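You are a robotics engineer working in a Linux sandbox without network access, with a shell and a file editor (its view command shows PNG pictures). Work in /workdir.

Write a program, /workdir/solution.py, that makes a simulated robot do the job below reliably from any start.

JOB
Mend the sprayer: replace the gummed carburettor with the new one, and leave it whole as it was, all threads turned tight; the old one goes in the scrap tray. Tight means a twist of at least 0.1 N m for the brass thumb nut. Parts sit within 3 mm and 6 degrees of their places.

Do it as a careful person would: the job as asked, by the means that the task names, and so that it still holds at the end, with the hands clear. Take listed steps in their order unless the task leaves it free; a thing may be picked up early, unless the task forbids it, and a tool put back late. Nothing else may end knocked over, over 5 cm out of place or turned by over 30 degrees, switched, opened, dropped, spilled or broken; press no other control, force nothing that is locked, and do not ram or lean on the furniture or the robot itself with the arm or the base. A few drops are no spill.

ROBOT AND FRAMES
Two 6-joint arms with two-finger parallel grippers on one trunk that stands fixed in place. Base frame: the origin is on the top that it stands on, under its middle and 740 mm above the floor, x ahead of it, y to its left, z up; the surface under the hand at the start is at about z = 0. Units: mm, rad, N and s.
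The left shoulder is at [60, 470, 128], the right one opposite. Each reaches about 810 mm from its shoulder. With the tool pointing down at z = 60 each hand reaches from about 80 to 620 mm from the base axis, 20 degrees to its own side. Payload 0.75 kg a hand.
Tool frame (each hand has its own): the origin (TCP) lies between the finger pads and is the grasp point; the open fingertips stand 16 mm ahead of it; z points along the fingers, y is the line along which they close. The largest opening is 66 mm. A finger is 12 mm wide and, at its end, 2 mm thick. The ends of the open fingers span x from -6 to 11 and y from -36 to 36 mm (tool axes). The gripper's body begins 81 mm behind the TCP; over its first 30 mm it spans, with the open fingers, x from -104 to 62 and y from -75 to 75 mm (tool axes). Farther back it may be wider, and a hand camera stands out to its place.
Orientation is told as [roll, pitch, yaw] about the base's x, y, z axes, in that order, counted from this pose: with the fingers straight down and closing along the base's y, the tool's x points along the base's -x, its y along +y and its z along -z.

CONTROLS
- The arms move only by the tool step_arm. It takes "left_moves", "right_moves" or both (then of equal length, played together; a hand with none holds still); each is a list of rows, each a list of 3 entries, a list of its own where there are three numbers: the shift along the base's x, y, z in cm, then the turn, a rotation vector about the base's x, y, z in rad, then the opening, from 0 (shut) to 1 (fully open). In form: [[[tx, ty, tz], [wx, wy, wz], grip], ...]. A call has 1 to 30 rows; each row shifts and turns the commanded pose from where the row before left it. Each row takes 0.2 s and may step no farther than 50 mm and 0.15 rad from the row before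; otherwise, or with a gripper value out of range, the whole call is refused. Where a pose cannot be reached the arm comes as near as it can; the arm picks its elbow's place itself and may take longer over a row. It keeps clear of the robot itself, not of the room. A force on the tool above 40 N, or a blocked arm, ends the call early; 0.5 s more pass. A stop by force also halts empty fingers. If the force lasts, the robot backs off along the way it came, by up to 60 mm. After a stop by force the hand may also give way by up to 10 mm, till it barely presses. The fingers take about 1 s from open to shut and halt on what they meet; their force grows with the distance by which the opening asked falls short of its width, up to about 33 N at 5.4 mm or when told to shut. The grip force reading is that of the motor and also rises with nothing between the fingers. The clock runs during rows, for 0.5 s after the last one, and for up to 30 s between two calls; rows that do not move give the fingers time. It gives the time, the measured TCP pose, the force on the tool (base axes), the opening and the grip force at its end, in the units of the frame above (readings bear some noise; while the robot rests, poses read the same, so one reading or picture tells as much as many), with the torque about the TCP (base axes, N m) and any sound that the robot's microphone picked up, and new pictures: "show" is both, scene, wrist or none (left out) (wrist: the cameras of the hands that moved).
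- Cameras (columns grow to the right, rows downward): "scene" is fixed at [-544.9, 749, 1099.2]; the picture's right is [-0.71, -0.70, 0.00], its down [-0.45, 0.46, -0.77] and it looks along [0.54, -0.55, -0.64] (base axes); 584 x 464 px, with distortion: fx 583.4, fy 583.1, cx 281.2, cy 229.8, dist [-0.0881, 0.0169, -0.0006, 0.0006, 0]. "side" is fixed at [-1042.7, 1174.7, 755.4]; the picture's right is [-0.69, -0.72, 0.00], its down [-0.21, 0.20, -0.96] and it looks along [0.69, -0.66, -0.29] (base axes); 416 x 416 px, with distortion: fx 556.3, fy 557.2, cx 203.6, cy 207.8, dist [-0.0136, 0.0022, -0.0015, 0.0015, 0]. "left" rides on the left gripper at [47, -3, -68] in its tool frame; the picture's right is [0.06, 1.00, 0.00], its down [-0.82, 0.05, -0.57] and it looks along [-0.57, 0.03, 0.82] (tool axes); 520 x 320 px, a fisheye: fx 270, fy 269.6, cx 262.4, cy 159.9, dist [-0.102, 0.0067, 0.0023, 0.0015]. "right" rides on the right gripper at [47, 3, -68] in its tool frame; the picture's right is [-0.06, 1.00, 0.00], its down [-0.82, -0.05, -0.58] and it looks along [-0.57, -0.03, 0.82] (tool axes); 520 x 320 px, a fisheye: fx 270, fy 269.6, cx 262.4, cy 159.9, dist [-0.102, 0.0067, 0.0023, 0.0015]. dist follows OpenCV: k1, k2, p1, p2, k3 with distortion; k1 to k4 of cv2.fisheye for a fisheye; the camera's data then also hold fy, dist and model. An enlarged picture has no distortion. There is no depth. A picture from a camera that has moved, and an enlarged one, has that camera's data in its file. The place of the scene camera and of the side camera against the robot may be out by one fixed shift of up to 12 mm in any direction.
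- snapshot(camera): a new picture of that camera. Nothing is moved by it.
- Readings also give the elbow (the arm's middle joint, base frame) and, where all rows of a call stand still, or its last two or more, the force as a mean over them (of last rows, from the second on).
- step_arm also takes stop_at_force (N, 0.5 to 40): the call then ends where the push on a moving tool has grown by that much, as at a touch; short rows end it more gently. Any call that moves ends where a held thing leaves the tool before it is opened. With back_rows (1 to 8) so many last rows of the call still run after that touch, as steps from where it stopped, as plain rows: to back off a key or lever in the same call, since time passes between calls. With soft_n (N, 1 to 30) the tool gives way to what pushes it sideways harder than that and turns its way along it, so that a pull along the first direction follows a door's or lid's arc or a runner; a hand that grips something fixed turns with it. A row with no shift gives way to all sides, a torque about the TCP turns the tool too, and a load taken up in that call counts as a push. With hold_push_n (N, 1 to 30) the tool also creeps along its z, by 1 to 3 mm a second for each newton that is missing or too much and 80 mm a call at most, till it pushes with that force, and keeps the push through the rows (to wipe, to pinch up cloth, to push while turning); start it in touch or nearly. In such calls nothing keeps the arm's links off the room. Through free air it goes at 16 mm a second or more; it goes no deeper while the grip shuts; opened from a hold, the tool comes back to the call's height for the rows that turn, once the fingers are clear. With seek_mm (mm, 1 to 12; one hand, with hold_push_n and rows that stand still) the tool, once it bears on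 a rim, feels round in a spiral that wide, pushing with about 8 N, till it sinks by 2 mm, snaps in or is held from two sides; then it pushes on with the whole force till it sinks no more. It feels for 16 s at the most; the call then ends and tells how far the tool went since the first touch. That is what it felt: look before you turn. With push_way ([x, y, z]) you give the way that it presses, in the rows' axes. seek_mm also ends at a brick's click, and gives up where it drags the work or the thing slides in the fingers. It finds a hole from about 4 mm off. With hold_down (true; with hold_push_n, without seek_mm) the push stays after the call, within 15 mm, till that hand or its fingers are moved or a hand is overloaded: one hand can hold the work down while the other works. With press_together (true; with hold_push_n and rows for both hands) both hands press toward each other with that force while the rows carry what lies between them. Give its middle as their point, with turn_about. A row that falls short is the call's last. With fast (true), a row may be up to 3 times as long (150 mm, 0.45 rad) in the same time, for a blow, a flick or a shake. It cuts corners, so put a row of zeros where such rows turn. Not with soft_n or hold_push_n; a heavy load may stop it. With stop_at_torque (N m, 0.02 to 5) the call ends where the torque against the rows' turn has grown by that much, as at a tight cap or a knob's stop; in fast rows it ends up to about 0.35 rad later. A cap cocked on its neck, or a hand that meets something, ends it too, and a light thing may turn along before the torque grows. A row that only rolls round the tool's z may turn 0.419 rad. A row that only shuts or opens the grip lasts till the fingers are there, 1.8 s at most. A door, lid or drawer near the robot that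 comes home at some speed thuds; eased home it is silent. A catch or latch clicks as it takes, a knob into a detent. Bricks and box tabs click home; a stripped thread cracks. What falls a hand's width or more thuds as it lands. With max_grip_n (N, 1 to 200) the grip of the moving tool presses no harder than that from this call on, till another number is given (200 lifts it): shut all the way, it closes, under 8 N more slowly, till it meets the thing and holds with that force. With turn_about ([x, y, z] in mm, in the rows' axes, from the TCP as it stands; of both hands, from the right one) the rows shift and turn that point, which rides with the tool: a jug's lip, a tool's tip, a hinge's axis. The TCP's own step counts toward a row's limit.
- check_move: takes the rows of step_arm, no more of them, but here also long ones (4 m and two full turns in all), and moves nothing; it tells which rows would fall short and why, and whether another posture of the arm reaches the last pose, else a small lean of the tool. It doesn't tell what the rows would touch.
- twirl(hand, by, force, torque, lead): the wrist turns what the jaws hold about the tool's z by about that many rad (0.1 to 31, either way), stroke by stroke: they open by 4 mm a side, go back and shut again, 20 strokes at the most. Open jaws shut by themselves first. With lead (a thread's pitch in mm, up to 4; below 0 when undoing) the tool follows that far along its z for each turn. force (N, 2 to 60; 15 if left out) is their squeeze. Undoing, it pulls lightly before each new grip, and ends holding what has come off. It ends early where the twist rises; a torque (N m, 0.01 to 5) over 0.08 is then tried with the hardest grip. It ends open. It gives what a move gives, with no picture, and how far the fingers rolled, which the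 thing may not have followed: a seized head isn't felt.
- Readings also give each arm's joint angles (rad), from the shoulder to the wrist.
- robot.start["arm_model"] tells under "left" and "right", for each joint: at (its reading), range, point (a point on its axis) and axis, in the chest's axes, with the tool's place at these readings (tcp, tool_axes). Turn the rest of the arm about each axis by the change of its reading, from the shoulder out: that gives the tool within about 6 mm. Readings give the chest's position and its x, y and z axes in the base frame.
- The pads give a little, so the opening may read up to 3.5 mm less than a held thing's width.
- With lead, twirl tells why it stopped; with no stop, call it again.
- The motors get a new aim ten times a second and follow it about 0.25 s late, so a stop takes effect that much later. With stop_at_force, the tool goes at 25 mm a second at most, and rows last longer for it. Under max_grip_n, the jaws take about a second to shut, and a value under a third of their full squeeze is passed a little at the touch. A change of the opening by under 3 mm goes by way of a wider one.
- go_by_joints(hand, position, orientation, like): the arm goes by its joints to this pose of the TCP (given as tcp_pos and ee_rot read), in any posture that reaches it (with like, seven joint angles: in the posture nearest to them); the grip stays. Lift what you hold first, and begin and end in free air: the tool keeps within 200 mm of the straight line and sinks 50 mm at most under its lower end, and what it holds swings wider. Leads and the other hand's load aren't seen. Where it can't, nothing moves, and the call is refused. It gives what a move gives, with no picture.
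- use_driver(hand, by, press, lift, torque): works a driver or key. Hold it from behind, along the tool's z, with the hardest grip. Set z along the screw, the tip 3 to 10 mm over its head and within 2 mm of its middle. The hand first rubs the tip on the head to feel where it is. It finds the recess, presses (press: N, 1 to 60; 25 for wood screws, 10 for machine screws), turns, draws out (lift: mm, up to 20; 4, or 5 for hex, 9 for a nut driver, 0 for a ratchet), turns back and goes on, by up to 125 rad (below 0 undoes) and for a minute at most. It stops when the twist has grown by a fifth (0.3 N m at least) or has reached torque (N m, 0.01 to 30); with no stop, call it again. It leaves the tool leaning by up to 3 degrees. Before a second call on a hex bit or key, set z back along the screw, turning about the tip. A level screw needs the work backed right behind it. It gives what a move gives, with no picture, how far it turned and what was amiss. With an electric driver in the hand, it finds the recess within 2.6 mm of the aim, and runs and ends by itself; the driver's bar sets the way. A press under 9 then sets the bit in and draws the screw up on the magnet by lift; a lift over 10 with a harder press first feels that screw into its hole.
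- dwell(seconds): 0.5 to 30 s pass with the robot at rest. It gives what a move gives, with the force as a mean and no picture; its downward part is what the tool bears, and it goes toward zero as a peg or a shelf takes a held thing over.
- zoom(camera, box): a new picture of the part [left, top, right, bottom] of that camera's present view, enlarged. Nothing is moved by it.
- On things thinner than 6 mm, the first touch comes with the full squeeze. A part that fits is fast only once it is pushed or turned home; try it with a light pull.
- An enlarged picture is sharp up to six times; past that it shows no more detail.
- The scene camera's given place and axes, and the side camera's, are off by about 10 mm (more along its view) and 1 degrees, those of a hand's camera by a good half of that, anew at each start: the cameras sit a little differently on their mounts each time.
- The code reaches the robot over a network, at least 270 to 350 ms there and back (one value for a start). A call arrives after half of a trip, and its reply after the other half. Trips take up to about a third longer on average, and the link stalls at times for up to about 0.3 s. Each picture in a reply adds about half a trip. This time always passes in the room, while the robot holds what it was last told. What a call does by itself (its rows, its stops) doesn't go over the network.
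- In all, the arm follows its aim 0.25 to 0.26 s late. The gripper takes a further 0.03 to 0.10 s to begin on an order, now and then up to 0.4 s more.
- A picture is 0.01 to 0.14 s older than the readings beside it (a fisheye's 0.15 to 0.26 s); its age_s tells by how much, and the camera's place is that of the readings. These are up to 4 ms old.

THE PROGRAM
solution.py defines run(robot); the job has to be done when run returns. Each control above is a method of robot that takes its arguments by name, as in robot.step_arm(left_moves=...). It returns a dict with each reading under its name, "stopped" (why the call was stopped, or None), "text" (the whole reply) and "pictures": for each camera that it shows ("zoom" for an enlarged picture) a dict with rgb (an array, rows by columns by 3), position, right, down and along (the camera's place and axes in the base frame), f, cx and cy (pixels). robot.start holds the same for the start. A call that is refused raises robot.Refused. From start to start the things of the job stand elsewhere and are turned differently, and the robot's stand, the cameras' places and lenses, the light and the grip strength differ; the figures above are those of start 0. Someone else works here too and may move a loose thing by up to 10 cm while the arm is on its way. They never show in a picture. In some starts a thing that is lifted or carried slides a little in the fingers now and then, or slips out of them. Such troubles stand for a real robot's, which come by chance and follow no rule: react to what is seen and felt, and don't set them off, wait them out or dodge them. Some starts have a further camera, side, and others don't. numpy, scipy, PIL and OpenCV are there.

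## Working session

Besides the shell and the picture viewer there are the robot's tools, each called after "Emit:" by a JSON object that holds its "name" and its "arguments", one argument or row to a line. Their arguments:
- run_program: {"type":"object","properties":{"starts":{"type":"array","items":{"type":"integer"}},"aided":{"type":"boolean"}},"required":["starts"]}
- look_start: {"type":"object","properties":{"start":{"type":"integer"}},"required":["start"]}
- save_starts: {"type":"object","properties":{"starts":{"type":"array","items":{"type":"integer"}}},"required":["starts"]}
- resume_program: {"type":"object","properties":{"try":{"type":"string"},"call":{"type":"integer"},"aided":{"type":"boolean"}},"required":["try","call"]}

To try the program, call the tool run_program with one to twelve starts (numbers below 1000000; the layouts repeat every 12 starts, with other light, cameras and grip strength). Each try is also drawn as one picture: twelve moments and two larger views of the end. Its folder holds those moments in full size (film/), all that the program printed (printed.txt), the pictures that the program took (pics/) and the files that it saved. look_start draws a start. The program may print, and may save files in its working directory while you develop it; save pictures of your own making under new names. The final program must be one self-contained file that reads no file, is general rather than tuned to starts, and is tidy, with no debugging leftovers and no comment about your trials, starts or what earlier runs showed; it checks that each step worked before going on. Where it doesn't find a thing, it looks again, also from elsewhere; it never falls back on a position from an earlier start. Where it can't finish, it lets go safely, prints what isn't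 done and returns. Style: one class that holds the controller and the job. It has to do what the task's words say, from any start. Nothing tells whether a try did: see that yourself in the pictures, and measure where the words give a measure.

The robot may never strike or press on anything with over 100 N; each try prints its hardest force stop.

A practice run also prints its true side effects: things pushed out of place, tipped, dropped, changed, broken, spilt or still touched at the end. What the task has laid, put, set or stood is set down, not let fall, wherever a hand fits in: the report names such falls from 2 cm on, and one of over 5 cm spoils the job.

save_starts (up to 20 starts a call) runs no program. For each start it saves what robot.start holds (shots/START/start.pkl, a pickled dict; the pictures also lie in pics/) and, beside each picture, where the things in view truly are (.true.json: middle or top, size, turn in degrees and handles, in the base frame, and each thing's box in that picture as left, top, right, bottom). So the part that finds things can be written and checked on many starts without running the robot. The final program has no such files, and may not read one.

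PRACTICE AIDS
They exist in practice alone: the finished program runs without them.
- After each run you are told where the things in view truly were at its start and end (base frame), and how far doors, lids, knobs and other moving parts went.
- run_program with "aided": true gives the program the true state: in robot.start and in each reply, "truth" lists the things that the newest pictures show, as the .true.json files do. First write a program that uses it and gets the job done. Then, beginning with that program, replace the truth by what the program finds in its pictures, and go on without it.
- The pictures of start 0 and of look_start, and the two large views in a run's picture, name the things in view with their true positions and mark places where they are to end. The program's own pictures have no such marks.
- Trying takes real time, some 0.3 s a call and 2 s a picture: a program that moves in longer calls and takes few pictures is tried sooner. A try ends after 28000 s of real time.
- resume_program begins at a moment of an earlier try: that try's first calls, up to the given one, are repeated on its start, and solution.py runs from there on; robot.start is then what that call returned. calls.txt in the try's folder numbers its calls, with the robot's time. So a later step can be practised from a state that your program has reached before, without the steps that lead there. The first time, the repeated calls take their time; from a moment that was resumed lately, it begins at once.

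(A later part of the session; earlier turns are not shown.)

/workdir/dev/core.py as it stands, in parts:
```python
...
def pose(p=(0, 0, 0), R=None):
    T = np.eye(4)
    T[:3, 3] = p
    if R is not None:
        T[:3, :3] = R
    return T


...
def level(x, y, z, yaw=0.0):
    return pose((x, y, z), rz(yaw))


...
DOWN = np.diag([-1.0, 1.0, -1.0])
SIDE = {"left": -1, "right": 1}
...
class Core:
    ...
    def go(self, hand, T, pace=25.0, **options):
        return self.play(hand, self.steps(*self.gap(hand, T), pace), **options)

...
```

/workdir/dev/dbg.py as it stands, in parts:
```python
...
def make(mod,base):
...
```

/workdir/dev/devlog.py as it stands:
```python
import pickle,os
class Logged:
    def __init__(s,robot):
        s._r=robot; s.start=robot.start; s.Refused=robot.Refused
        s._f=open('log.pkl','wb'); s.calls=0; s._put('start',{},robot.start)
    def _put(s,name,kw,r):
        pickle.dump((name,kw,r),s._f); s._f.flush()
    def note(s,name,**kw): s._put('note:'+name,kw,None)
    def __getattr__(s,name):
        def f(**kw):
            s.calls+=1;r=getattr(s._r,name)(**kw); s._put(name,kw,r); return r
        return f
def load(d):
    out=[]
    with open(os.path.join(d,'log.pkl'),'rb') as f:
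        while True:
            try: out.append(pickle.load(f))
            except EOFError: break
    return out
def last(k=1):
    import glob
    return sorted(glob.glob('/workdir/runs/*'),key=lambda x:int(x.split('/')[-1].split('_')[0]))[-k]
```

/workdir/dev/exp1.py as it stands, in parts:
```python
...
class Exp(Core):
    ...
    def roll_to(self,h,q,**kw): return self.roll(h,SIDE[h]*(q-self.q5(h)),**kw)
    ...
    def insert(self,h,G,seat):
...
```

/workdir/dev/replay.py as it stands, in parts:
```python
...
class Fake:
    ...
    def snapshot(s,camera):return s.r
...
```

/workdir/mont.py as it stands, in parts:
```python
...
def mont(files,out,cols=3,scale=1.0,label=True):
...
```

```bash
cd /workdir && ls dev runs shots | head -120
```

```text
dev:
__pycache__
basic.py
cmd19.pkl
core.py
dbg.py
devlog.py
exp1.py
fingers.pkl
kin.py
replay.py
t1.py
t2.py
t3.py
t4.py
t5.py
t6.py
t7.py
t8.py
t9.py
vis.py

runs:
002_start4
003_start0
004_start0
005_start0
006_start3
006_start7
007_start7
008_start7
009_start7
010_start7
011_start7
012_start7
013_start7
014_start3
015_start0

shots:
0
1
10
11
12
13
14
15
16
17
18
19
2
20
21
22
23
24
25
26
27
28
29
3
30
31
32
33
34
35
36
37
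38
39
4
40
41
42
43
44
45
46
47
5
6
7
8
9
```

View /workdir/start0/pics/000_scene.png

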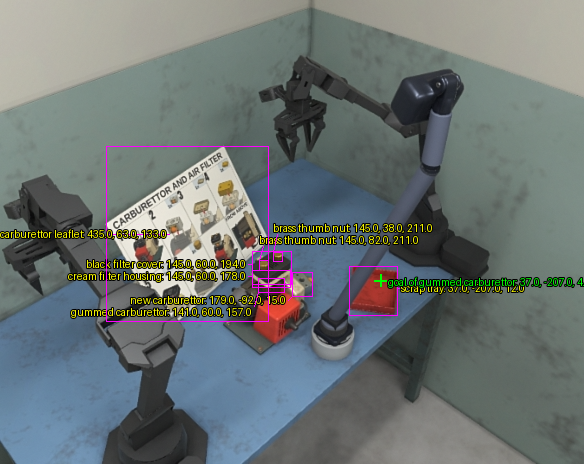

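```bash
cd /workdir && ls shots/7 shots/7/pics runs/012_start7 runs/012_start7/fits | head -80; python3 -c "
import json
d=json.load(open('shots/7/pics/000_scene.true.json'))
print(json.dumps(d)[:3000])"; cat mont.py
```

```text
runs/012_start7:
calls.txt
ck_bare.pkl
ck_carbup.pkl
ck_filterparked.pkl
ck_scrapped.pkl
film
film.png
fits
log.pkl
pics
printed.txt
solution.py

runs/012_start7/fits:
009_parked.jpg
010_carb.jpg
011_carb.jpg
012_carb.jpg
013_held.jpg
014_held.jpg
015_studs.jpg
016_studs.jpg
017_studs.jpg
018_studs.jpg
019_studs.jpg
020_studs.jpg

shots/7:
pics
start.pkl

shots/7/pics:
000_left.json
000_left.png
000_left.true.json
000_right.json
000_right.png
000_right.true.json
000_scene.json
000_scene.png
000_scene.true.json
000_side.json
000_side.png
000_side.true.json
{"time_s": 0.0, "things": [{"name": "new carburettor", "centre": [161.0, -203.0, 15.0], "size": [57.0, 57.0, 30.0], "yaw": 27.0, "tilt": 0, "foot_top_z": [0.0, 30.0], "box": [304, 302, 335, 335]}, {"name": "cream filter housing", "centre": [145.0, -40.0, 178.0], "size": [76.0, 56.0, 12.0], "yaw": -90.0, "tilt": 0, "foot_top_z": [172.0, 184.0], "box": [214, 231, 262, 249]}, {"name": "black filter cover", "centre": [145.0, -40.0, 194.0], "size": [76.0, 56.0, 20.0], "yaw": -90.0, "tilt": 0, "foot_top_z": [184.0, 204.0], "box": [213, 212, 262, 244]}, {"name": "brass thumb nut", "centre": [145.0, -18.0, 211.0], "size": [20.0, 19.0, 15.0], "yaw": -90.0, "tilt": 0, "foot_top_z": [204.0, 219.0], "box": [221, 210, 232, 222]}, {"name": "brass thumb nut", "centre": [145.0, -62.0, 211.0], "size": [20.0, 19.0, 15.0], "yaw": -90.0, "tilt": 0, "foot_top_z": [204.0, 219.0], "box": [243, 216, 254, 227]}, {"name": "gummed carburettor", "centre": [141.0, -40.0, 157.0], "size": [57.0, 57.0, 30.0], "yaw": -90.0, "tilt":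 0, "foot_top_z": [142.0, 172.0], "box": [222, 243, 255, 258]}, {"name": "scrap tray", "top": [28.0, -171.0, 4.0], "size": [130.0, 110.0], "yaw": 6.0}]}
import sys,numpy as np
from PIL import Image, ImageDraw
def mont(files,out,cols=3,scale=1.0,label=True):
    ims=[Image.open(f).convert('RGB') if isinstance(f,str) else Image.fromarray(f) for f in files]
    ims=[i.resize((int(i.width*scale),int(i.height*scale)),Image.LANCZOS) for i in ims]
    W=max(i.width for i in ims);H=max(i.height for i in ims)
    rows=(len(ims)+cols-1)//cols
    M=Image.new('RGB',(W*min(cols,len(ims)),H*rows))
    d=ImageDraw.Draw(M)
    for k,i in enumerate(ims):
        M.paste(i,((k%cols)*W,(k//cols)*H))
        if label and isinstance(files[k],str): d.text(((k%cols)*W+3,(k//cols)*H+3),files[k].split('/')[-1],fill=(255,255,0))
    M.save(out)
if __name__=='__main__':
    mont(sys.argv[3:],'/tmp/m.png',int(sys.argv[1]),float(sys.argv[2]))
```

```bash
cd /workdir && python3 - <<'E'
import pickle
from mont import mont
import numpy as np
ims=[]
for s in range(12):
    st=pickle.load(open(f'shots/{s}/start.pkl','rb'))
    print(s,st['left_tcp_pos'],st['right_tcp_pos'])
    l=abs(st['left_tcp_pos'][1]-470)>20
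    ims.append(st['pictures']['left' if l else 'right']['rgb'])
mont(ims,'/tmp/m.png',3,1.0)
E
```

```text
0 [300.8, 469.6, 325.3] [252.4, -140.4, 369.0]
1 [300.4, 470.5, 324.6] [295.7, -194.5, 369.1]
2 [300.5, 469.9, 325.4] [252.4, -140.3, 368.7]
3 [270.0, 320.3, 370.0] [300.8, -469.5, 325.2]
4 [300.4, 469.8, 325.2] [289.8, -300.7, 370.0]
5 [300.7, 470.3, 324.7] [305.3, -334.3, 370.2]
6 [272.5, 226.0, 369.5] [300.5, -470.4, 324.8]
7 [300.7, 470.0, 325.4] [267.4, -322.4, 370.2]
8 [300.5, 470.3, 324.4] [300.2, -469.7, 325.5]
9 [258.0, 329.7, 370.5] [300.5, -470.4, 324.9]
10 [263.4, 236.8, 369.4] [300.9, -469.8, 325.3]
11 [301.4, 470.0, 364.7] [286.9, -304.9, 369.8]
```

View /tmp/m.png

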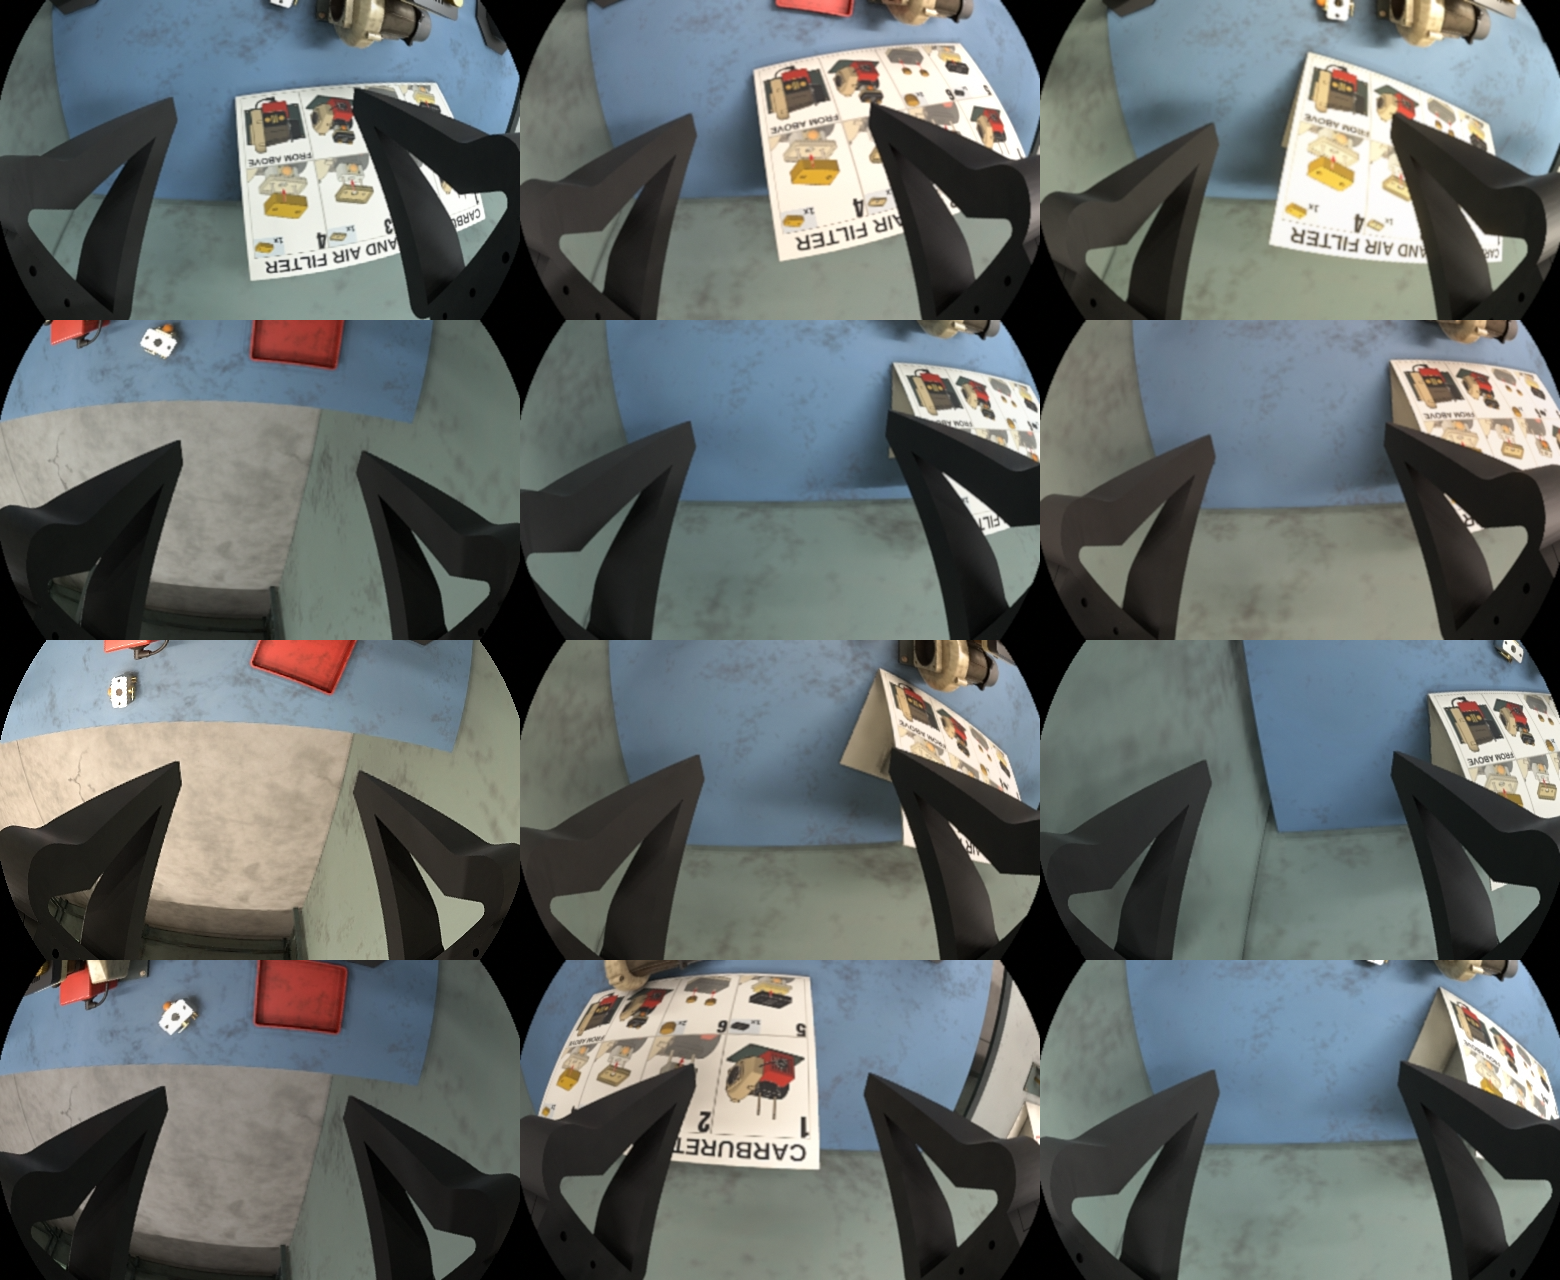

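```bash
cd /workdir && cat > /tmp/a.py <<'E'
import sys,pickle
sys.path.insert(0,'/workdir/dev');sys.path.insert(0,'/workdir')
from replay import *
from mont import mont
import glob
for r in sorted(glob.glob('runs/*')):
    try:L=devlog.load(r)
    except Exception as e: print(r,e);continue
    print(r,len(L),[(i,kw['camera'],int(x[kw['camera']+'_tcp_pos'][2])) for i,(n,kw,x) in enumerate(L) if n=='snapshot' and kw['camera'] in SIDE and kw['camera']+'_tcp_pos' in x][:5], sum(1 for n,kw,x in L if x and x.get('pictures')))
E
python3 /tmp/a.py; ls runs/007_start7/pics | head; sed -n 1,30p runs/012_start7/printed.txt | cut -c1-180
```

```text
runs/002_start4 [Errno 2] No such file or directory: 'runs/002_start4/log.pkl'
runs/003_start0 [Errno 2] No such file or directory: 'runs/003_start0/log.pkl'
runs/004_start0 403 [] 11
runs/005_start0 101 [] 33
runs/006_start3 49 [] 24
runs/006_start7 49 [] 24
runs/007_start7 26 [] 8
runs/008_start7 29 [] 2
runs/009_start7 41 [] 4
runs/010_start7 47 [] 3
runs/011_start7 89 [] 10
runs/012_start7 75 [] 15
runs/013_start7 93 [] 18
runs/014_start3 23 [] 11
runs/015_start0 5 [] 3
over t=303 tool [ 287.44 -260.81   46.21] [-0.25  0.13 89.88] F [1.1, 0.3, 4.1] M [-0.12, 0.2, -0.05] open 55.2 30.9 None | ["right joints allow a turn about the tool's z of: [3.84
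 near t=305 tool [ 287.53 -259.49   24.79] [-0.48  0.15 90.06] F [0.9, 0.0, 5.3] M [-0.05, 0.11, -0.01] open 55.2 30.7 None | ["right joints allow a turn about the tool's z of: [3.
STOP t=307 tool [ 286.69 -258.35   19.94] [-0.56  0.09 91.  ] F [4.5, 4.6, -0.6] M [-0.28, 0.21, 0.06] open 55.2 30.7 stopped in row 6 (right hand): the force on the tool changed b
 touch t=307 tool [ 286.69 -258.35   19.94] [-0.56  0.09 91.  ] F [4.5, 4.6, -0.6] M [-0.28, 0.21, 0.06] open 55.2 30.7 stopped in row 6 (right hand): the force on the tool changed
open t=309 tool [ 286.5  -257.93   19.96] [-0.45 -0.09 91.23] F [-1.1, -1.3, -0.9] M [0.19, -0.29, 0.07] open 66.0 0.0 None | ["right joints allow a turn about the tool's z of: [3.
  fit 9 parked 0.90 doubt 1.1 [ 0.67 -1.8   0.76] [ 0.14 -0.2   1.12]
CHECKPOINT filterparked calls 8 t 310.6
  fit 10 carb 0.65 doubt 0.3 [-0.48  0.43 -0.03] [0.09 0.02 0.  ]
  fit 11 carb 0.60 doubt 0.5 [-0.19  0.04  0.3 ] [ 0.18  0.12 -0.03]
  fit 12 carb 0.63 doubt 1.4 [-0.43 -0.2   0.66] [ 0.15  0.07 -0.03]
at carb t=346 tool [143.55 -33.77 176.32] [ 0.08 -0.03 -0.91] F [1.0, 1.1, 4.5] M [-0.31, 0.17, -0.02] open 66.0 0.0 None | ["right joints allow a turn about the tool's z of: [1.57
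shut t=348 tool [143.95 -34.06 175.72] [ 0.08 -0.03 -0.91] F [0.4, -4.5, 3.5] M [0.08, -0.2, -0.02] open 56.3 30.9 None | ["right joints allow a turn about the tool's z of: [1.571,
  fit 13 held 0.74 doubt 5.8 [-0.89  0.11  1.93] [3.67 0.31 0.15]
lift t=351 tool [143.09 -34.97 192.56] [-0.66  0.22 -0.86] F [-1.5, -8.8, -6.1] M [0.33, -0.02, 0.03] open 56.3 31.3 None | ["right joints allow a turn about the tool's z of: [1.57
lift t=353 tool [142.97 -35.03 214.94] [-0.55  0.1  -0.83] F [-2.0, -9.6, -6.3] M [0.33, 0.04, 0.02] open 56.3 30.6 None | ["right joints allow a turn about the tool's z of: [1.571
lift t=355 tool [143.19 -34.31 238.  ] [-0.44  0.09 -0.62] F [-2.6, -12.4, -8.2] M [0.32, -0.02, 0.01] open 56.3 30.6 None | ["right joints allow a turn about the tool's z of: [1.5
lift t=357 tool [143.25 -34.41 259.73] [-0.56  0.07 -0.52] F [-2.2, -13.2, -10.0] M [0.32, 0.01, 0.01] open 56.3 31.4 None | ["right joints allow a turn about the tool's z of: [1.5
  fit 14 held 0.73 doubt 0.1 [0.3  0.06 0.14] [ 0.24 -0.2  -0.15]
CHECKPOINT carbup calls 34 t 357.1
over t=364 tool [  32.82 -175.57   78.67] [ 0.68  4.01 -0.51] F [0.2, -0.2, 3.7] M [-0.25, -0.07, 0.04] open 56.3 31.4 None | ["right joints allow a turn about the tool's z of: [1.
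 near t=367 tool [  33.25 -175.95   45.04] [ 0.68  3.89 -0.47] F [-0.3, 0.7, 4.3] M [-0.35, -0.1, 0.05] open 56.3 30.9 None | ["right joints allow a turn about the tool's z of: [1.
STOP t=370 tool [  33.32 -176.51   38.88] [ 0.57  3.86 -0.5 ] F [0.5, -2.6, -1.8] M [0.33, -0.06, 0.04] open 56.3 31.1 stopped in row 8 (right hand): the force on the tool changed 
 touch t=370 tool [  33.32 -176.51   38.88] [ 0.57  3.86 -0.5 ] F [0.5, -2.6, -1.8] M [0.33, -0.06, 0.04] open 56.3 31.1 stopped in row 8 (right hand): the force on the tool change
open t=371 tool [  33.13 -176.01   38.87] [ 0.68  3.86 -0.62] F [1.0, 5.7, 0.9] M [-0.32, 0.08, -0.04] open 65.7 0.1 None | ["right joints allow a turn about the tool's z of: [1.39
CHECKPOINT scrapped calls 43 t 372.7
  fit 15 studs 0.92 doubt 0.3 [-0.58  0.36 -0.01] [ 0.12  0.08 -0.01]
  fit 16 studs 0.88 doubt 0.1 [-0.06  0.22  0.02] [-0.01 -0.08  0.03]
  fit 17 studs 0.93 doubt 0.8 [ 0.08  2.21 -0.22] [-0.05  0.06  0.02]
  fit 18 studs 0.70 doubt 1.3 [ 0.24 -0.41  0.09] [0.24 0.29 0.01]
  fit 19 studs 0.78 doubt 0.8 [ 0.57 -0.92  0.06] [-0.09  0.03  0.09]ls: cannot access 'runs/007_start7/pics': No such file or directory
```

```bash
cd /workdir && cat > solution.py <<'E'
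import sys,time,pickle
sys.path.insert(0,'/workdir/dev')
import core,dbg
from exp1 import *
def run(robot):
    m=dbg.make(core,Exp)(dbg.Logged(robot));m.verbose=False
    t={x['name']:x for x in robot.start['truth']}
    c=[x for n,x in t.items() if 'filter' in n][0]['centre']
    h='left' if c[1]>0 else 'right';o='right' if h=='left' else 'left'
    m.go(o,level(300,-470*SIDE[o],330)@pose(R=DOWN))
    m.go(h,level(c[0],c[1],322)@pose(R=DOWN))
    for q in np.linspace(-2.6,2.6,6):
        m.roll_to(h,q);m.robot.snapshot(camera=h)
    m.say(h)
E
```

```text
(no output)
```

Emit:
{"name": "run_program", "arguments": {
  "starts": [12,13,14,15,16,17,18,19,20,21,22,23],
  "aided": true
}}

```text
start 12: the program ran to its end; ended at 22 s after 14 calls; force stops 0; side effects: none; picture: runs/018_start12/film.png
truly, at the start (base frame, mm): new carburettor middle [179.0, -92.0, 15.0], turned -15.0 degrees; cream filter housing middle [145.0, 60.0, 178.0], turned -90.0 degrees; black filter cover middle [145.0, 60.0, 194.0], turned -90.0 degrees; brass thumb nut middle [145.0, 82.0, 211.0], turned -90.0 degrees; brass thumb nut middle [145.0, 38.0, 211.0], turned -90.0 degrees; gummed carburettor middle [141.0, 60.0, 157.0], turned -90.0 degrees; scrap tray top [37.0, -207.0, 4.0], turned 124.0 degrees; carburettor leaflet middle [435.0, 63.0, 133.0], turned -80.0 degrees; scrap tray middle [37.0, -207.0, 12.0], turned 124.0 degrees
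truly, at the end (base frame, mm): new carburettor middle [179.0, -92.0, 15.0], turned -15.0 degrees; cream filter housing middle [145.0, 60.0, 178.0], turned -90.0 degrees; yellow filter foam middle [145.0, 60.0, 186.0], turned -90.0 degrees; black filter cover middle [145.0, 60.0, 194.0], turned -90.0 degrees; brass thumb nut middle [145.0, 82.0, 211.0], turned -90.0 degrees; brass thumb nut middle [145.0, 38.0, 211.0], turned -90.0 degrees; gummed carburettor middle [141.0, 60.0, 157.0], turned -90.0 degrees; scrap tray top [37.0, -207.0, 4.0], turned 124.0 degrees; carburettor leaflet middle [435.0, 63.0, 133.0], turned -80.0 degrees; scrap tray middle [37.0, -207.0, 12.0], turned 124.0 degrees
 t=21 tool [145.6  60.3 318.4] [ 0.17 -1.2  70.7 ] F [-2.4, 12.1, -9.9] M [-0.22, -0.13, 0.06] open 65.8 0.1 None | ["left joints allow a turn about the tool's z of: [5.585, -0.349]"]

start 13: the program ran to its end; ended at 18 s after 14 calls; force stops 0; side effects: none; picture: runs/018_start13/film.png
truly, at the start (base frame, mm): new carburettor middle [126.0, -248.0, 15.0], turned -90.0 degrees; cream filter housing middle [145.0, 60.0, 178.0], turned -90.0 degrees; black filter cover middle [145.0, 60.0, 194.0], turned -90.0 degrees; brass thumb nut middle [145.0, 82.0, 211.0], turned -90.0 degrees; brass thumb nut middle [145.0, 38.0, 211.0], turned -90.0 degrees; gummed carburettor middle [141.0, 60.0, 157.0], turned -90.0 degrees; scrap tray top [181.0, -116.0, 4.0], turned 171.0 degrees
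truly, at the end (base frame, mm): new carburettor middle [126.0, -248.0, 15.0], turned -90.0 degrees; cream filter housing middle [145.0, 60.0, 178.0], turned -90.0 degrees; yellow filter foam middle [145.0, 60.0, 186.0], turned -90.0 degrees; black filter cover middle [145.0, 60.0, 194.0], turned -90.0 degrees; brass thumb nut middle [145.0, 82.0, 211.0], turned -90.0 degrees; brass thumb nut middle [145.0, 38.0, 211.0], turned -90.0 degrees; gummed carburettor middle [141.0, 60.0, 157.0], turned -90.0 degrees; scrap tray top [181.0, -116.0, 4.0], turned 171.0 degrees; carburettor leaflet middle [408.0, -5.0, 133.0], turned -80.0 degrees; scrap tray middle [181.0, -116.0, 12.0], turned 171.0 degrees
 t=18 tool [146.   57.6 316.8] [-0.23 -1.2  70.7 ] F [-0.7, 2.6, -2.2] M [-0.23, -0.11, 0.01] open 66.0 0.0 None | ["left joints allow a turn about the tool's z of: [5.585, -0.349]"]

start 14: the program ran to its end; ended at 22 s after 14 calls; force stops 0; side effects: none; picture: runs/018_start14/film.png
truly, at the start (base frame, mm): new carburettor middle [205.0, -102.0, 15.0], turned -6.0 degrees; cream filter housing middle [145.0, 60.0, 178.0], turned -90.0 degrees; black filter cover middle [145.0, 60.0, 194.0], turned -90.0 degrees; brass thumb nut middle [145.0, 82.0, 211.0], turned -90.0 degrees; brass thumb nut middle [145.0, 38.0, 211.0], turned -90.0 degrees; gummed carburettor middle [141.0, 60.0, 157.0], turned -90.0 degrees; scrap tray top [13.0, -211.0, 4.0], turned 110.0 degrees; carburettor leaflet middle [445.0, 32.0, 133.0], turned -106.0 degrees; scrap tray middle [13.0, -211.0, 12.0], turned 110.0 degrees
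truly, at the end (base frame, mm): new carburettor middle [205.0, -102.0, 15.0], turned -6.0 degrees; cream filter housing middle [145.0, 60.0, 178.0], turned -90.0 degrees; yellow filter foam middle [145.0, 60.0, 186.0], turned -90.0 degrees; black filter cover middle [145.0, 60.0, 194.0], turned -90.0 degrees; brass thumb nut middle [145.0, 82.0, 211.0], turned -90.0 degrees; brass thumb nut middle [145.0, 38.0, 211.0], turned -90.0 degrees; gummed carburettor middle [141.0, 60.0, 157.0], turned -90.0 degrees; scrap tray top [13.0, -211.0, 4.0], turned 110.0 degrees; carburettor leaflet middle [445.0, 32.0, 133.0], turned -106.0 degrees; scrap tray middle [13.0, -211.0, 12.0], turned 110.0 degrees
 t=21 tool [145.3  58.3 319.6] [-0.23 -0.8  71.05] F [0.4, -5.6, 5.5] M [0.31, -0.04, 0.06] open 65.8 0.0 None | ["left joints allow a turn about the tool's z of: [5.585, -0.349]"]

start 15: the program ran to its end; ended at 18 s after 14 calls; force stops 0; side effects: none; picture: runs/018_start15/film.png
truly, at the start (base frame, mm): new carburettor middle [257.0, 176.0, 15.0], turned -119.0 degrees; cream filter housing middle [155.0, 40.0, 178.0], turned 90.0 degrees; black filter cover middle [155.0, 40.0, 194.0], turned 90.0 degrees; brass thumb nut middle [155.0, 18.0, 211.0], turned 90.0 degrees; brass thumb nut middle [155.0, 62.0, 211.0], turned 90.0 degrees; gummed carburettor middle [159.0, 40.0, 157.0], turned 90.0 degrees; scrap tray top [235.0, 390.0, 4.0], turned 90.0 degrees; scrap tray middle [235.0, 390.0, 12.0], turned 90.0 degrees
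truly, at the end (base frame, mm): new carburettor middle [257.0, 176.0, 15.0], turned -119.0 degrees; cream filter housing middle [155.0, 40.0, 178.0], turned 90.0 degrees; yellow filter foam middle [155.0, 40.0, 186.0], turned 90.0 degrees; black filter cover middle [155.0, 40.0, 194.0], turned 90.0 degrees; brass thumb nut middle [155.0, 18.0, 211.0], turned 90.0 degrees; brass thumb nut middle [155.0, 62.0, 211.0], turned 90.0 degrees; gummed carburettor middle [159.0, 40.0, 157.0], turned 90.0 degrees; scrap tray top [235.0, 390.0, 4.0], turned 90.0 degrees; carburettor leaflet middle [-171.0, 69.0, 133.0], turned 93.0 degrees
 t=18 tool [153.7  38.8 319. ] [ 0.   -0.52 71.1 ] F [0.7, -6.0, 5.6] M [0.31, -0.04, 0.08] open 66.0 0.0 None | ["left joints allow a turn about the tool's z of: [5.585, -0.349]"]

start 16: the program ran to its end; ended at 17 s after 14 calls; force stops 0; side effects: none; picture: runs/018_start16/film.png
truly, at the start (base frame, mm): new carburettor middle [208.0, -155.0, 16.0], turned -162.0 degrees; cream filter housing middle [145.0, -40.0, 178.0], turned -90.0 degrees; black filter cover middle [145.0, -40.0, 194.0], turned -90.0 degrees; brass thumb nut middle [145.0, -18.0, 211.0], turned -90.0 degrees; brass thumb nut middle [145.0, -62.0, 211.0], turned -90.0 degrees; gummed carburettor middle [141.0, -40.0, 157.0], turned -90.0 degrees; scrap tray top [39.0, -201.0, 4.0], turned -112.0 degrees; scrap tray middle [39.0, -201.0, 12.0], turned -112.0 degrees
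truly, at the end (base frame, mm): new carburettor middle [208.0, -155.0, 16.0], turned -162.0 degrees; cream filter housing middle [145.0, -40.0, 178.0], turned -90.0 degrees; yellow filter foam middle [145.0, -40.0, 186.0], turned -90.0 degrees; black filter cover middle [145.0, -40.0, 194.0], turned -90.0 degrees; brass thumb nut middle [145.0, -18.0, 211.0], turned -90.0 degrees; brass thumb nut middle [145.0, -62.0, 211.0], turned -90.0 degrees; gummed carburettor middle [141.0, -40.0, 157.0], turned -90.0 degrees; scrap tray top [39.0, -201.0, 4.0], turned -112.0 degrees; carburettor leaflet middle [402.0, 81.0, 133.0], turned -85.0 degrees; scrap tray middle [39.0, -201.0, 12.0], turned -112.0 degrees
 t=17 tool [144.5 -37.1 314.5] [  0.11  -1.2  -70.02] F [0.5, 5.8, 2.9] M [-0.16, 0.03, -0.01] open 66.1 0.0 None | ["right joints allow a turn about the tool's z of: [0.349, -5.585]"]

start 17: the program ran to its end; ended at 18 s after 14 calls; force stops 0; side effects: none; picture: runs/018_start17/film.png
truly, at the start (base frame, mm): new carburettor middle [-3.0, -147.0, 15.0], turned -36.0 degrees; cream filter housing middle [145.0, -40.0, 178.0], turned -90.0 degrees; black filter cover middle [145.0, -40.0, 194.0], turned -90.0 degrees; brass thumb nut middle [145.0, -18.0, 211.0], turned -90.0 degrees; brass thumb nut middle [145.0, -62.0, 211.0], turned -90.0 degrees; gummed carburettor middle [140.0, -40.0, 157.0], turned -90.0 degrees; scrap tray top [142.0, -291.0, 4.0], turned -101.0 degrees; scrap tray middle [142.0, -291.0, 12.0], turned -101.0 degrees
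truly, at the end (base frame, mm): new carburettor middle [-3.0, -147.0, 15.0], turned -36.0 degrees; cream filter housing middle [145.0, -40.0, 178.0], turned -90.0 degrees; yellow filter foam middle [145.0, -40.0, 186.0], turned -90.0 degrees; black filter cover middle [145.0, -40.0, 194.0], turned -90.0 degrees; brass thumb nut middle [145.0, -18.0, 211.0], turned -90.0 degrees; brass thumb nut middle [145.0, -62.0, 211.0], turned -90.0 degrees; gummed carburettor middle [140.0, -40.0, 157.0], turned -90.0 degrees; scrap tray top [142.0, -291.0, 4.0], turned -101.0 degrees; carburettor leaflet middle [387.0, 29.0, 133.0], turned -84.0 degrees; scrap tray middle [142.0, -291.0, 12.0], turned -101.0 degrees
 t=18 tool [145.4 -36.6 312.4] [ -0.23  -1.2  -70.07] F [-1.6, -4.9, -6.1] M [0.2, -0.02, -0.01] open 65.7 0.0 None | ["right joints allow a turn about the tool's z of: [0.349, -5.585]"]

start 18: the program ran to its end; ended at 18 s after 14 calls; force stops 0; side effects: none; picture: runs/018_start18/film.png
truly, at the start (base frame, mm): new carburettor middle [302.0, -26.0, 15.0], turned -3.0 degrees; cream filter housing middle [155.0, 40.0, 178.0], turned 90.0 degrees; black filter cover middle [155.0, 40.0, 194.0], turned 90.0 degrees; brass thumb nut middle [155.0, 18.0, 211.0], turned 90.0 degrees; brass thumb nut middle [155.0, 62.0, 211.0], turned 90.0 degrees; gummed carburettor middle [159.0, 40.0, 157.0], turned 90.0 degrees; scrap tray top [230.0, 286.0, 4.0], turned 75.0 degrees; scrap tray middle [230.0, 286.0, 12.0], turned 75.0 degrees
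truly, at the end (base frame, mm): new carburettor middle [302.0, -26.0, 15.0], turned -3.0 degrees; cream filter housing middle [155.0, 40.0, 178.0], turned 90.0 degrees; yellow filter foam middle [155.0, 40.0, 186.0], turned 90.0 degrees; black filter cover middle [155.0, 40.0, 194.0], turned 90.0 degrees; brass thumb nut middle [155.0, 18.0, 211.0], turned 90.0 degrees; brass thumb nut middle [155.0, 62.0, 211.0], turned 90.0 degrees; gummed carburettor middle [159.0, 40.0, 157.0], turned 90.0 degrees; scrap tray top [230.0, 286.0, 4.0], turned 75.0 degrees; scrap tray middle [230.0, 286.0, 12.0], turned 75.0 degrees; carburettor leaflet middle [-185.0, 101.0, 133.0], turned 91.0 degrees
 t=17 tool [154.9  38.9 317.8] [-0.11 -1.03 71.1 ] F [-0.4, 2.4, -2.3] M [0.1, -0.05, 0.03] open 65.9 0.1 None | ["left joints allow a turn about the tool's z of: [5.585, -0.349]"]

start 19: the program ran to its end; ended at 18 s after 14 calls; force stops 0; side effects: none; picture: runs/018_start19/film.png
truly, at the start (base frame, mm): new carburettor middle [160.0, -203.0, 15.0], turned 27.0 degrees; cream filter housing middle [145.0, -40.0, 178.0], turned -90.0 degrees; yellow filter foam middle [145.0, -40.0, 186.0], turned -90.0 degrees; black filter cover middle [145.0, -40.0, 194.0], turned -90.0 degrees; brass thumb nut middle [145.0, -18.0, 211.0], turned -90.0 degrees; brass thumb nut middle [145.0, -62.0, 211.0], turned -90.0 degrees; gummed carburettor middle [140.0, -40.0, 157.0], turned -90.0 degrees; scrap tray top [28.0, -171.0, 4.0], turned 6.0 degrees
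truly, at the end (base frame, mm): new carburettor middle [160.0, -203.0, 15.0], turned 27.0 degrees; cream filter housing middle [145.0, -40.0, 178.0], turned -90.0 degrees; yellow filter foam middle [145.0, -40.0, 186.0], turned -90.0 degrees; black filter cover middle [145.0, -40.0, 194.0], turned -90.0 degrees; brass thumb nut middle [145.0, -18.0, 211.0], turned -90.0 degrees; brass thumb nut middle [145.0, -62.0, 211.0], turned -90.0 degrees; gummed carburettor middle [140.0, -40.0, 157.0], turned -90.0 degrees; scrap tray top [28.0, -171.0, 4.0], turned 6.0 degrees; carburettor leaflet middle [401.0, -1.0, 133.0], turned -109.0 degrees; scrap tray middle [28.0, -171.0, 12.0], turned 6.0 degrees
 t=17 tool [142.8 -39.8 319.7] [ -0.11  -0.8  -69.9 ] F [-0.6, -7.4, -6.1] M [0.12, -0.13, -0.08] open 65.9 0.0 None | ["right joints allow a turn about the tool's z of: [0.349, -5.585]"]

start 20: the program ran to its end; ended at 19 s after 14 calls; force stops 0; side effects: none; picture: runs/018_start20/film.png
truly, at the start (base frame, mm): new carburettor middle [224.0, -113.0, 15.0], turned -107.0 degrees; cream filter housing middle [145.0, 60.0, 178.0], turned -90.0 degrees; yellow filter foam middle [145.0, 60.0, 186.0], turned -90.0 degrees; black filter cover middle [145.0, 60.0, 194.0], turned -90.0 degrees; brass thumb nut middle [145.0, 82.0, 211.0], turned -90.0 degrees; brass thumb nut middle [145.0, 38.0, 211.0], turned -90.0 degrees; gummed carburettor middle [141.0, 60.0, 157.0], turned -90.0 degrees; scrap tray top [16.0, -196.0, 4.0], turned 179.0 degrees
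truly, at the end (base frame, mm): new carburettor middle [224.0, -113.0, 15.0], turned -107.0 degrees; cream filter housing middle [145.0, 60.0, 178.0], turned -90.0 degrees; yellow filter foam middle [145.0, 60.0, 186.0], turned -90.0 degrees; black filter cover middle [145.0, 60.0, 194.0], turned -90.0 degrees; brass thumb nut middle [145.0, 82.0, 211.0], turned -90.0 degrees; brass thumb nut middle [145.0, 38.0, 211.0], turned -90.0 degrees; gummed carburettor middle [141.0, 60.0, 157.0], turned -90.0 degrees; scrap tray top [16.0, -196.0, 4.0], turned 179.0 degrees; carburettor leaflet middle [410.0, -68.0, 133.0], turned -81.0 degrees; scrap tray middle [16.0, -196.0, 12.0], turned 179.0 degrees
 t=19 tool [145.3  57.9 317.3] [-0.11 -1.2  70.7 ] F [0.1, -3.9, 3.5] M [0.23, 0.0, 0.01] open 66.4 0.0 None | ["left joints allow a turn about the tool's z of: [5.585, -0.349]"]

start 21: the program ran to its end; ended at 18 s after 14 calls; force stops 0; side effects: none; picture: runs/018_start21/film.png
truly, at the start (base frame, mm): new carburettor middle [277.0, 192.0, 15.0], turned -44.0 degrees; cream filter housing middle [155.0, 40.0, 178.0], turned 90.0 degrees; black filter cover middle [155.0, 40.0, 194.0], turned 90.0 degrees; brass thumb nut middle [155.0, 18.0, 211.0], turned 90.0 degrees; brass thumb nut middle [155.0, 62.0, 211.0], turned 90.0 degrees; gummed carburettor middle [159.0, 40.0, 157.0], turned 90.0 degrees; scrap tray top [235.0, 390.0, 4.0], turned 90.0 degrees; scrap tray middle [235.0, 390.0, 12.0], turned 90.0 degrees
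truly, at the end (base frame, mm): new carburettor middle [277.0, 192.0, 15.0], turned -44.0 degrees; cream filter housing middle [155.0, 40.0, 178.0], turned 90.0 degrees; yellow filter foam middle [155.0, 40.0, 186.0], turned 90.0 degrees; black filter cover middle [155.0, 40.0, 194.0], turned 90.0 degrees; brass thumb nut middle [155.0, 18.0, 211.0], turned 90.0 degrees; brass thumb nut middle [155.0, 62.0, 211.0], turned 90.0 degrees; gummed carburettor middle [159.0, 40.0, 157.0], turned 90.0 degrees; scrap tray top [235.0, 390.0, 4.0], turned 90.0 degrees; carburettor leaflet middle [-179.0, -91.0, 133.0], turned 96.0 degrees
 t=18 tool [153.7  39.7 320. ] [-0.11 -0.8  71.28] F [-0.3, -2.2, 3.4] M [0.18, 0.11, -0.01] open 66.1 0.0 None | ["left joints allow a turn about the tool's z of: [5.585, -0.349]"]

start 22: the program ran to its end; ended at 17 s after 14 calls; force stops 0; side effects: none; picture: runs/018_start22/film.png
truly, at the start (base frame, mm): new carburettor middle [38.0, 120.0, 15.0], turned -140.0 degrees; cream filter housing middle [145.0, 60.0, 178.0], turned -90.0 degrees; yellow filter foam middle [145.0, 60.0, 186.0], turned -90.0 degrees; black filter cover middle [145.0, 60.0, 194.0], turned -90.0 degrees; brass thumb nut middle [145.0, 82.0, 211.0], turned -90.0 degrees; brass thumb nut middle [145.0, 38.0, 211.0], turned -90.0 degrees; gummed carburettor middle [141.0, 60.0, 157.0], turned -90.0 degrees; scrap tray top [44.0, -165.0, 4.0], turned 147.0 degrees; carburettor leaflet middle [351.0, 72.0, 133.0], turned -89.0 degrees
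truly, at the end (base frame, mm): new carburettor middle [38.0, 120.0, 15.0], turned -140.0 degrees; cream filter housing middle [145.0, 60.0, 178.0], turned -90.0 degrees; yellow filter foam middle [145.0, 60.0, 186.0], turned -90.0 degrees; black filter cover middle [145.0, 60.0, 194.0], turned -90.0 degrees; brass thumb nut middle [145.0, 82.0, 211.0], turned -90.0 degrees; brass thumb nut middle [145.0, 38.0, 211.0], turned -90.0 degrees; gummed carburettor middle [141.0, 60.0, 157.0], turned -90.0 degrees; scrap tray top [44.0, -165.0, 4.0], turned 147.0 degrees; carburettor leaflet middle [351.0, 72.0, 133.0], turned -89.0 degrees; scrap tray middle [44.0, -165.0, 12.0], turned 147.0 degrees
 t=16 tool [144.1  60.7 318.9] [-0.11 -0.8  70.7 ] F [-1.0, 6.9, -4.9] M [-0.12, -0.1, -0.02] open 65.9 0.1 None | ["left joints allow a turn about the tool's z of: [5.585, -0.349]"]

start 23: the program ran to its end; ended at 18 s after 14 calls; force stops 0; side effects: none; picture: runs/018_start23/film.png
truly, at the start (base frame, mm): new carburettor middle [222.0, -207.0, 15.0], turned -18.0 degrees; cream filter housing middle [145.0, -40.0, 178.0], turned -90.0 degrees; yellow filter foam middle [145.0, -40.0, 186.0], turned -90.0 degrees; black filter cover middle [145.0, -40.0, 194.0], turned -90.0 degrees; brass thumb nut middle [145.0, -18.0, 211.0], turned -90.0 degrees; brass thumb nut middle [145.0, -62.0, 211.0], turned -90.0 degrees; gummed carburettor middle [140.0, -40.0, 157.0], turned -90.0 degrees; scrap tray top [19.0, -224.0, 4.0], turned -179.0 degrees
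truly, at the end (base frame, mm): new carburettor middle [222.0, -207.0, 15.0], turned -18.0 degrees; cream filter housing middle [145.0, -40.0, 178.0], turned -90.0 degrees; yellow filter foam middle [145.0, -40.0, 186.0], turned -90.0 degrees; black filter cover middle [145.0, -40.0, 194.0], turned -90.0 degrees; brass thumb nut middle [145.0, -18.0, 211.0], turned -90.0 degrees; brass thumb nut middle [145.0, -62.0, 211.0], turned -90.0 degrees; gummed carburettor middle [140.0, -40.0, 157.0], turned -90.0 degrees; scrap tray top [19.0, -224.0, 4.0], turned -179.0 degrees; scrap tray middle [19.0, -224.0, 12.0], turned -179.0 degrees; carburettor leaflet middle [439.0, 86.0, 133.0], turned -109.0 degrees
 t=18 tool [144.6 -38.4 317.8] [ -0.11  -0.74 -70.07] F [-0.8, -5.9, -3.9] M [0.13, -0.07, -0.04] open 66.0 0.1 None | ["right joints allow a turn about the tool's z of: [0.349, -5.585]"]
```

```bash
cd /workdir && python3 - <<'E'
import sys
sys.path.insert(0,'dev')
import devlog
from mont import mont
ims=[]
for s in (12,18):
    L=devlog.load(f'runs/018_start{s}')
    ims+=[list(r['pictures'].values())[0]['rgb'] for n,kw,r in L if n=='snapshot']
mont(ims,'/tmp/m.png',3,1.0)
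E
```

```text
(no output)
```

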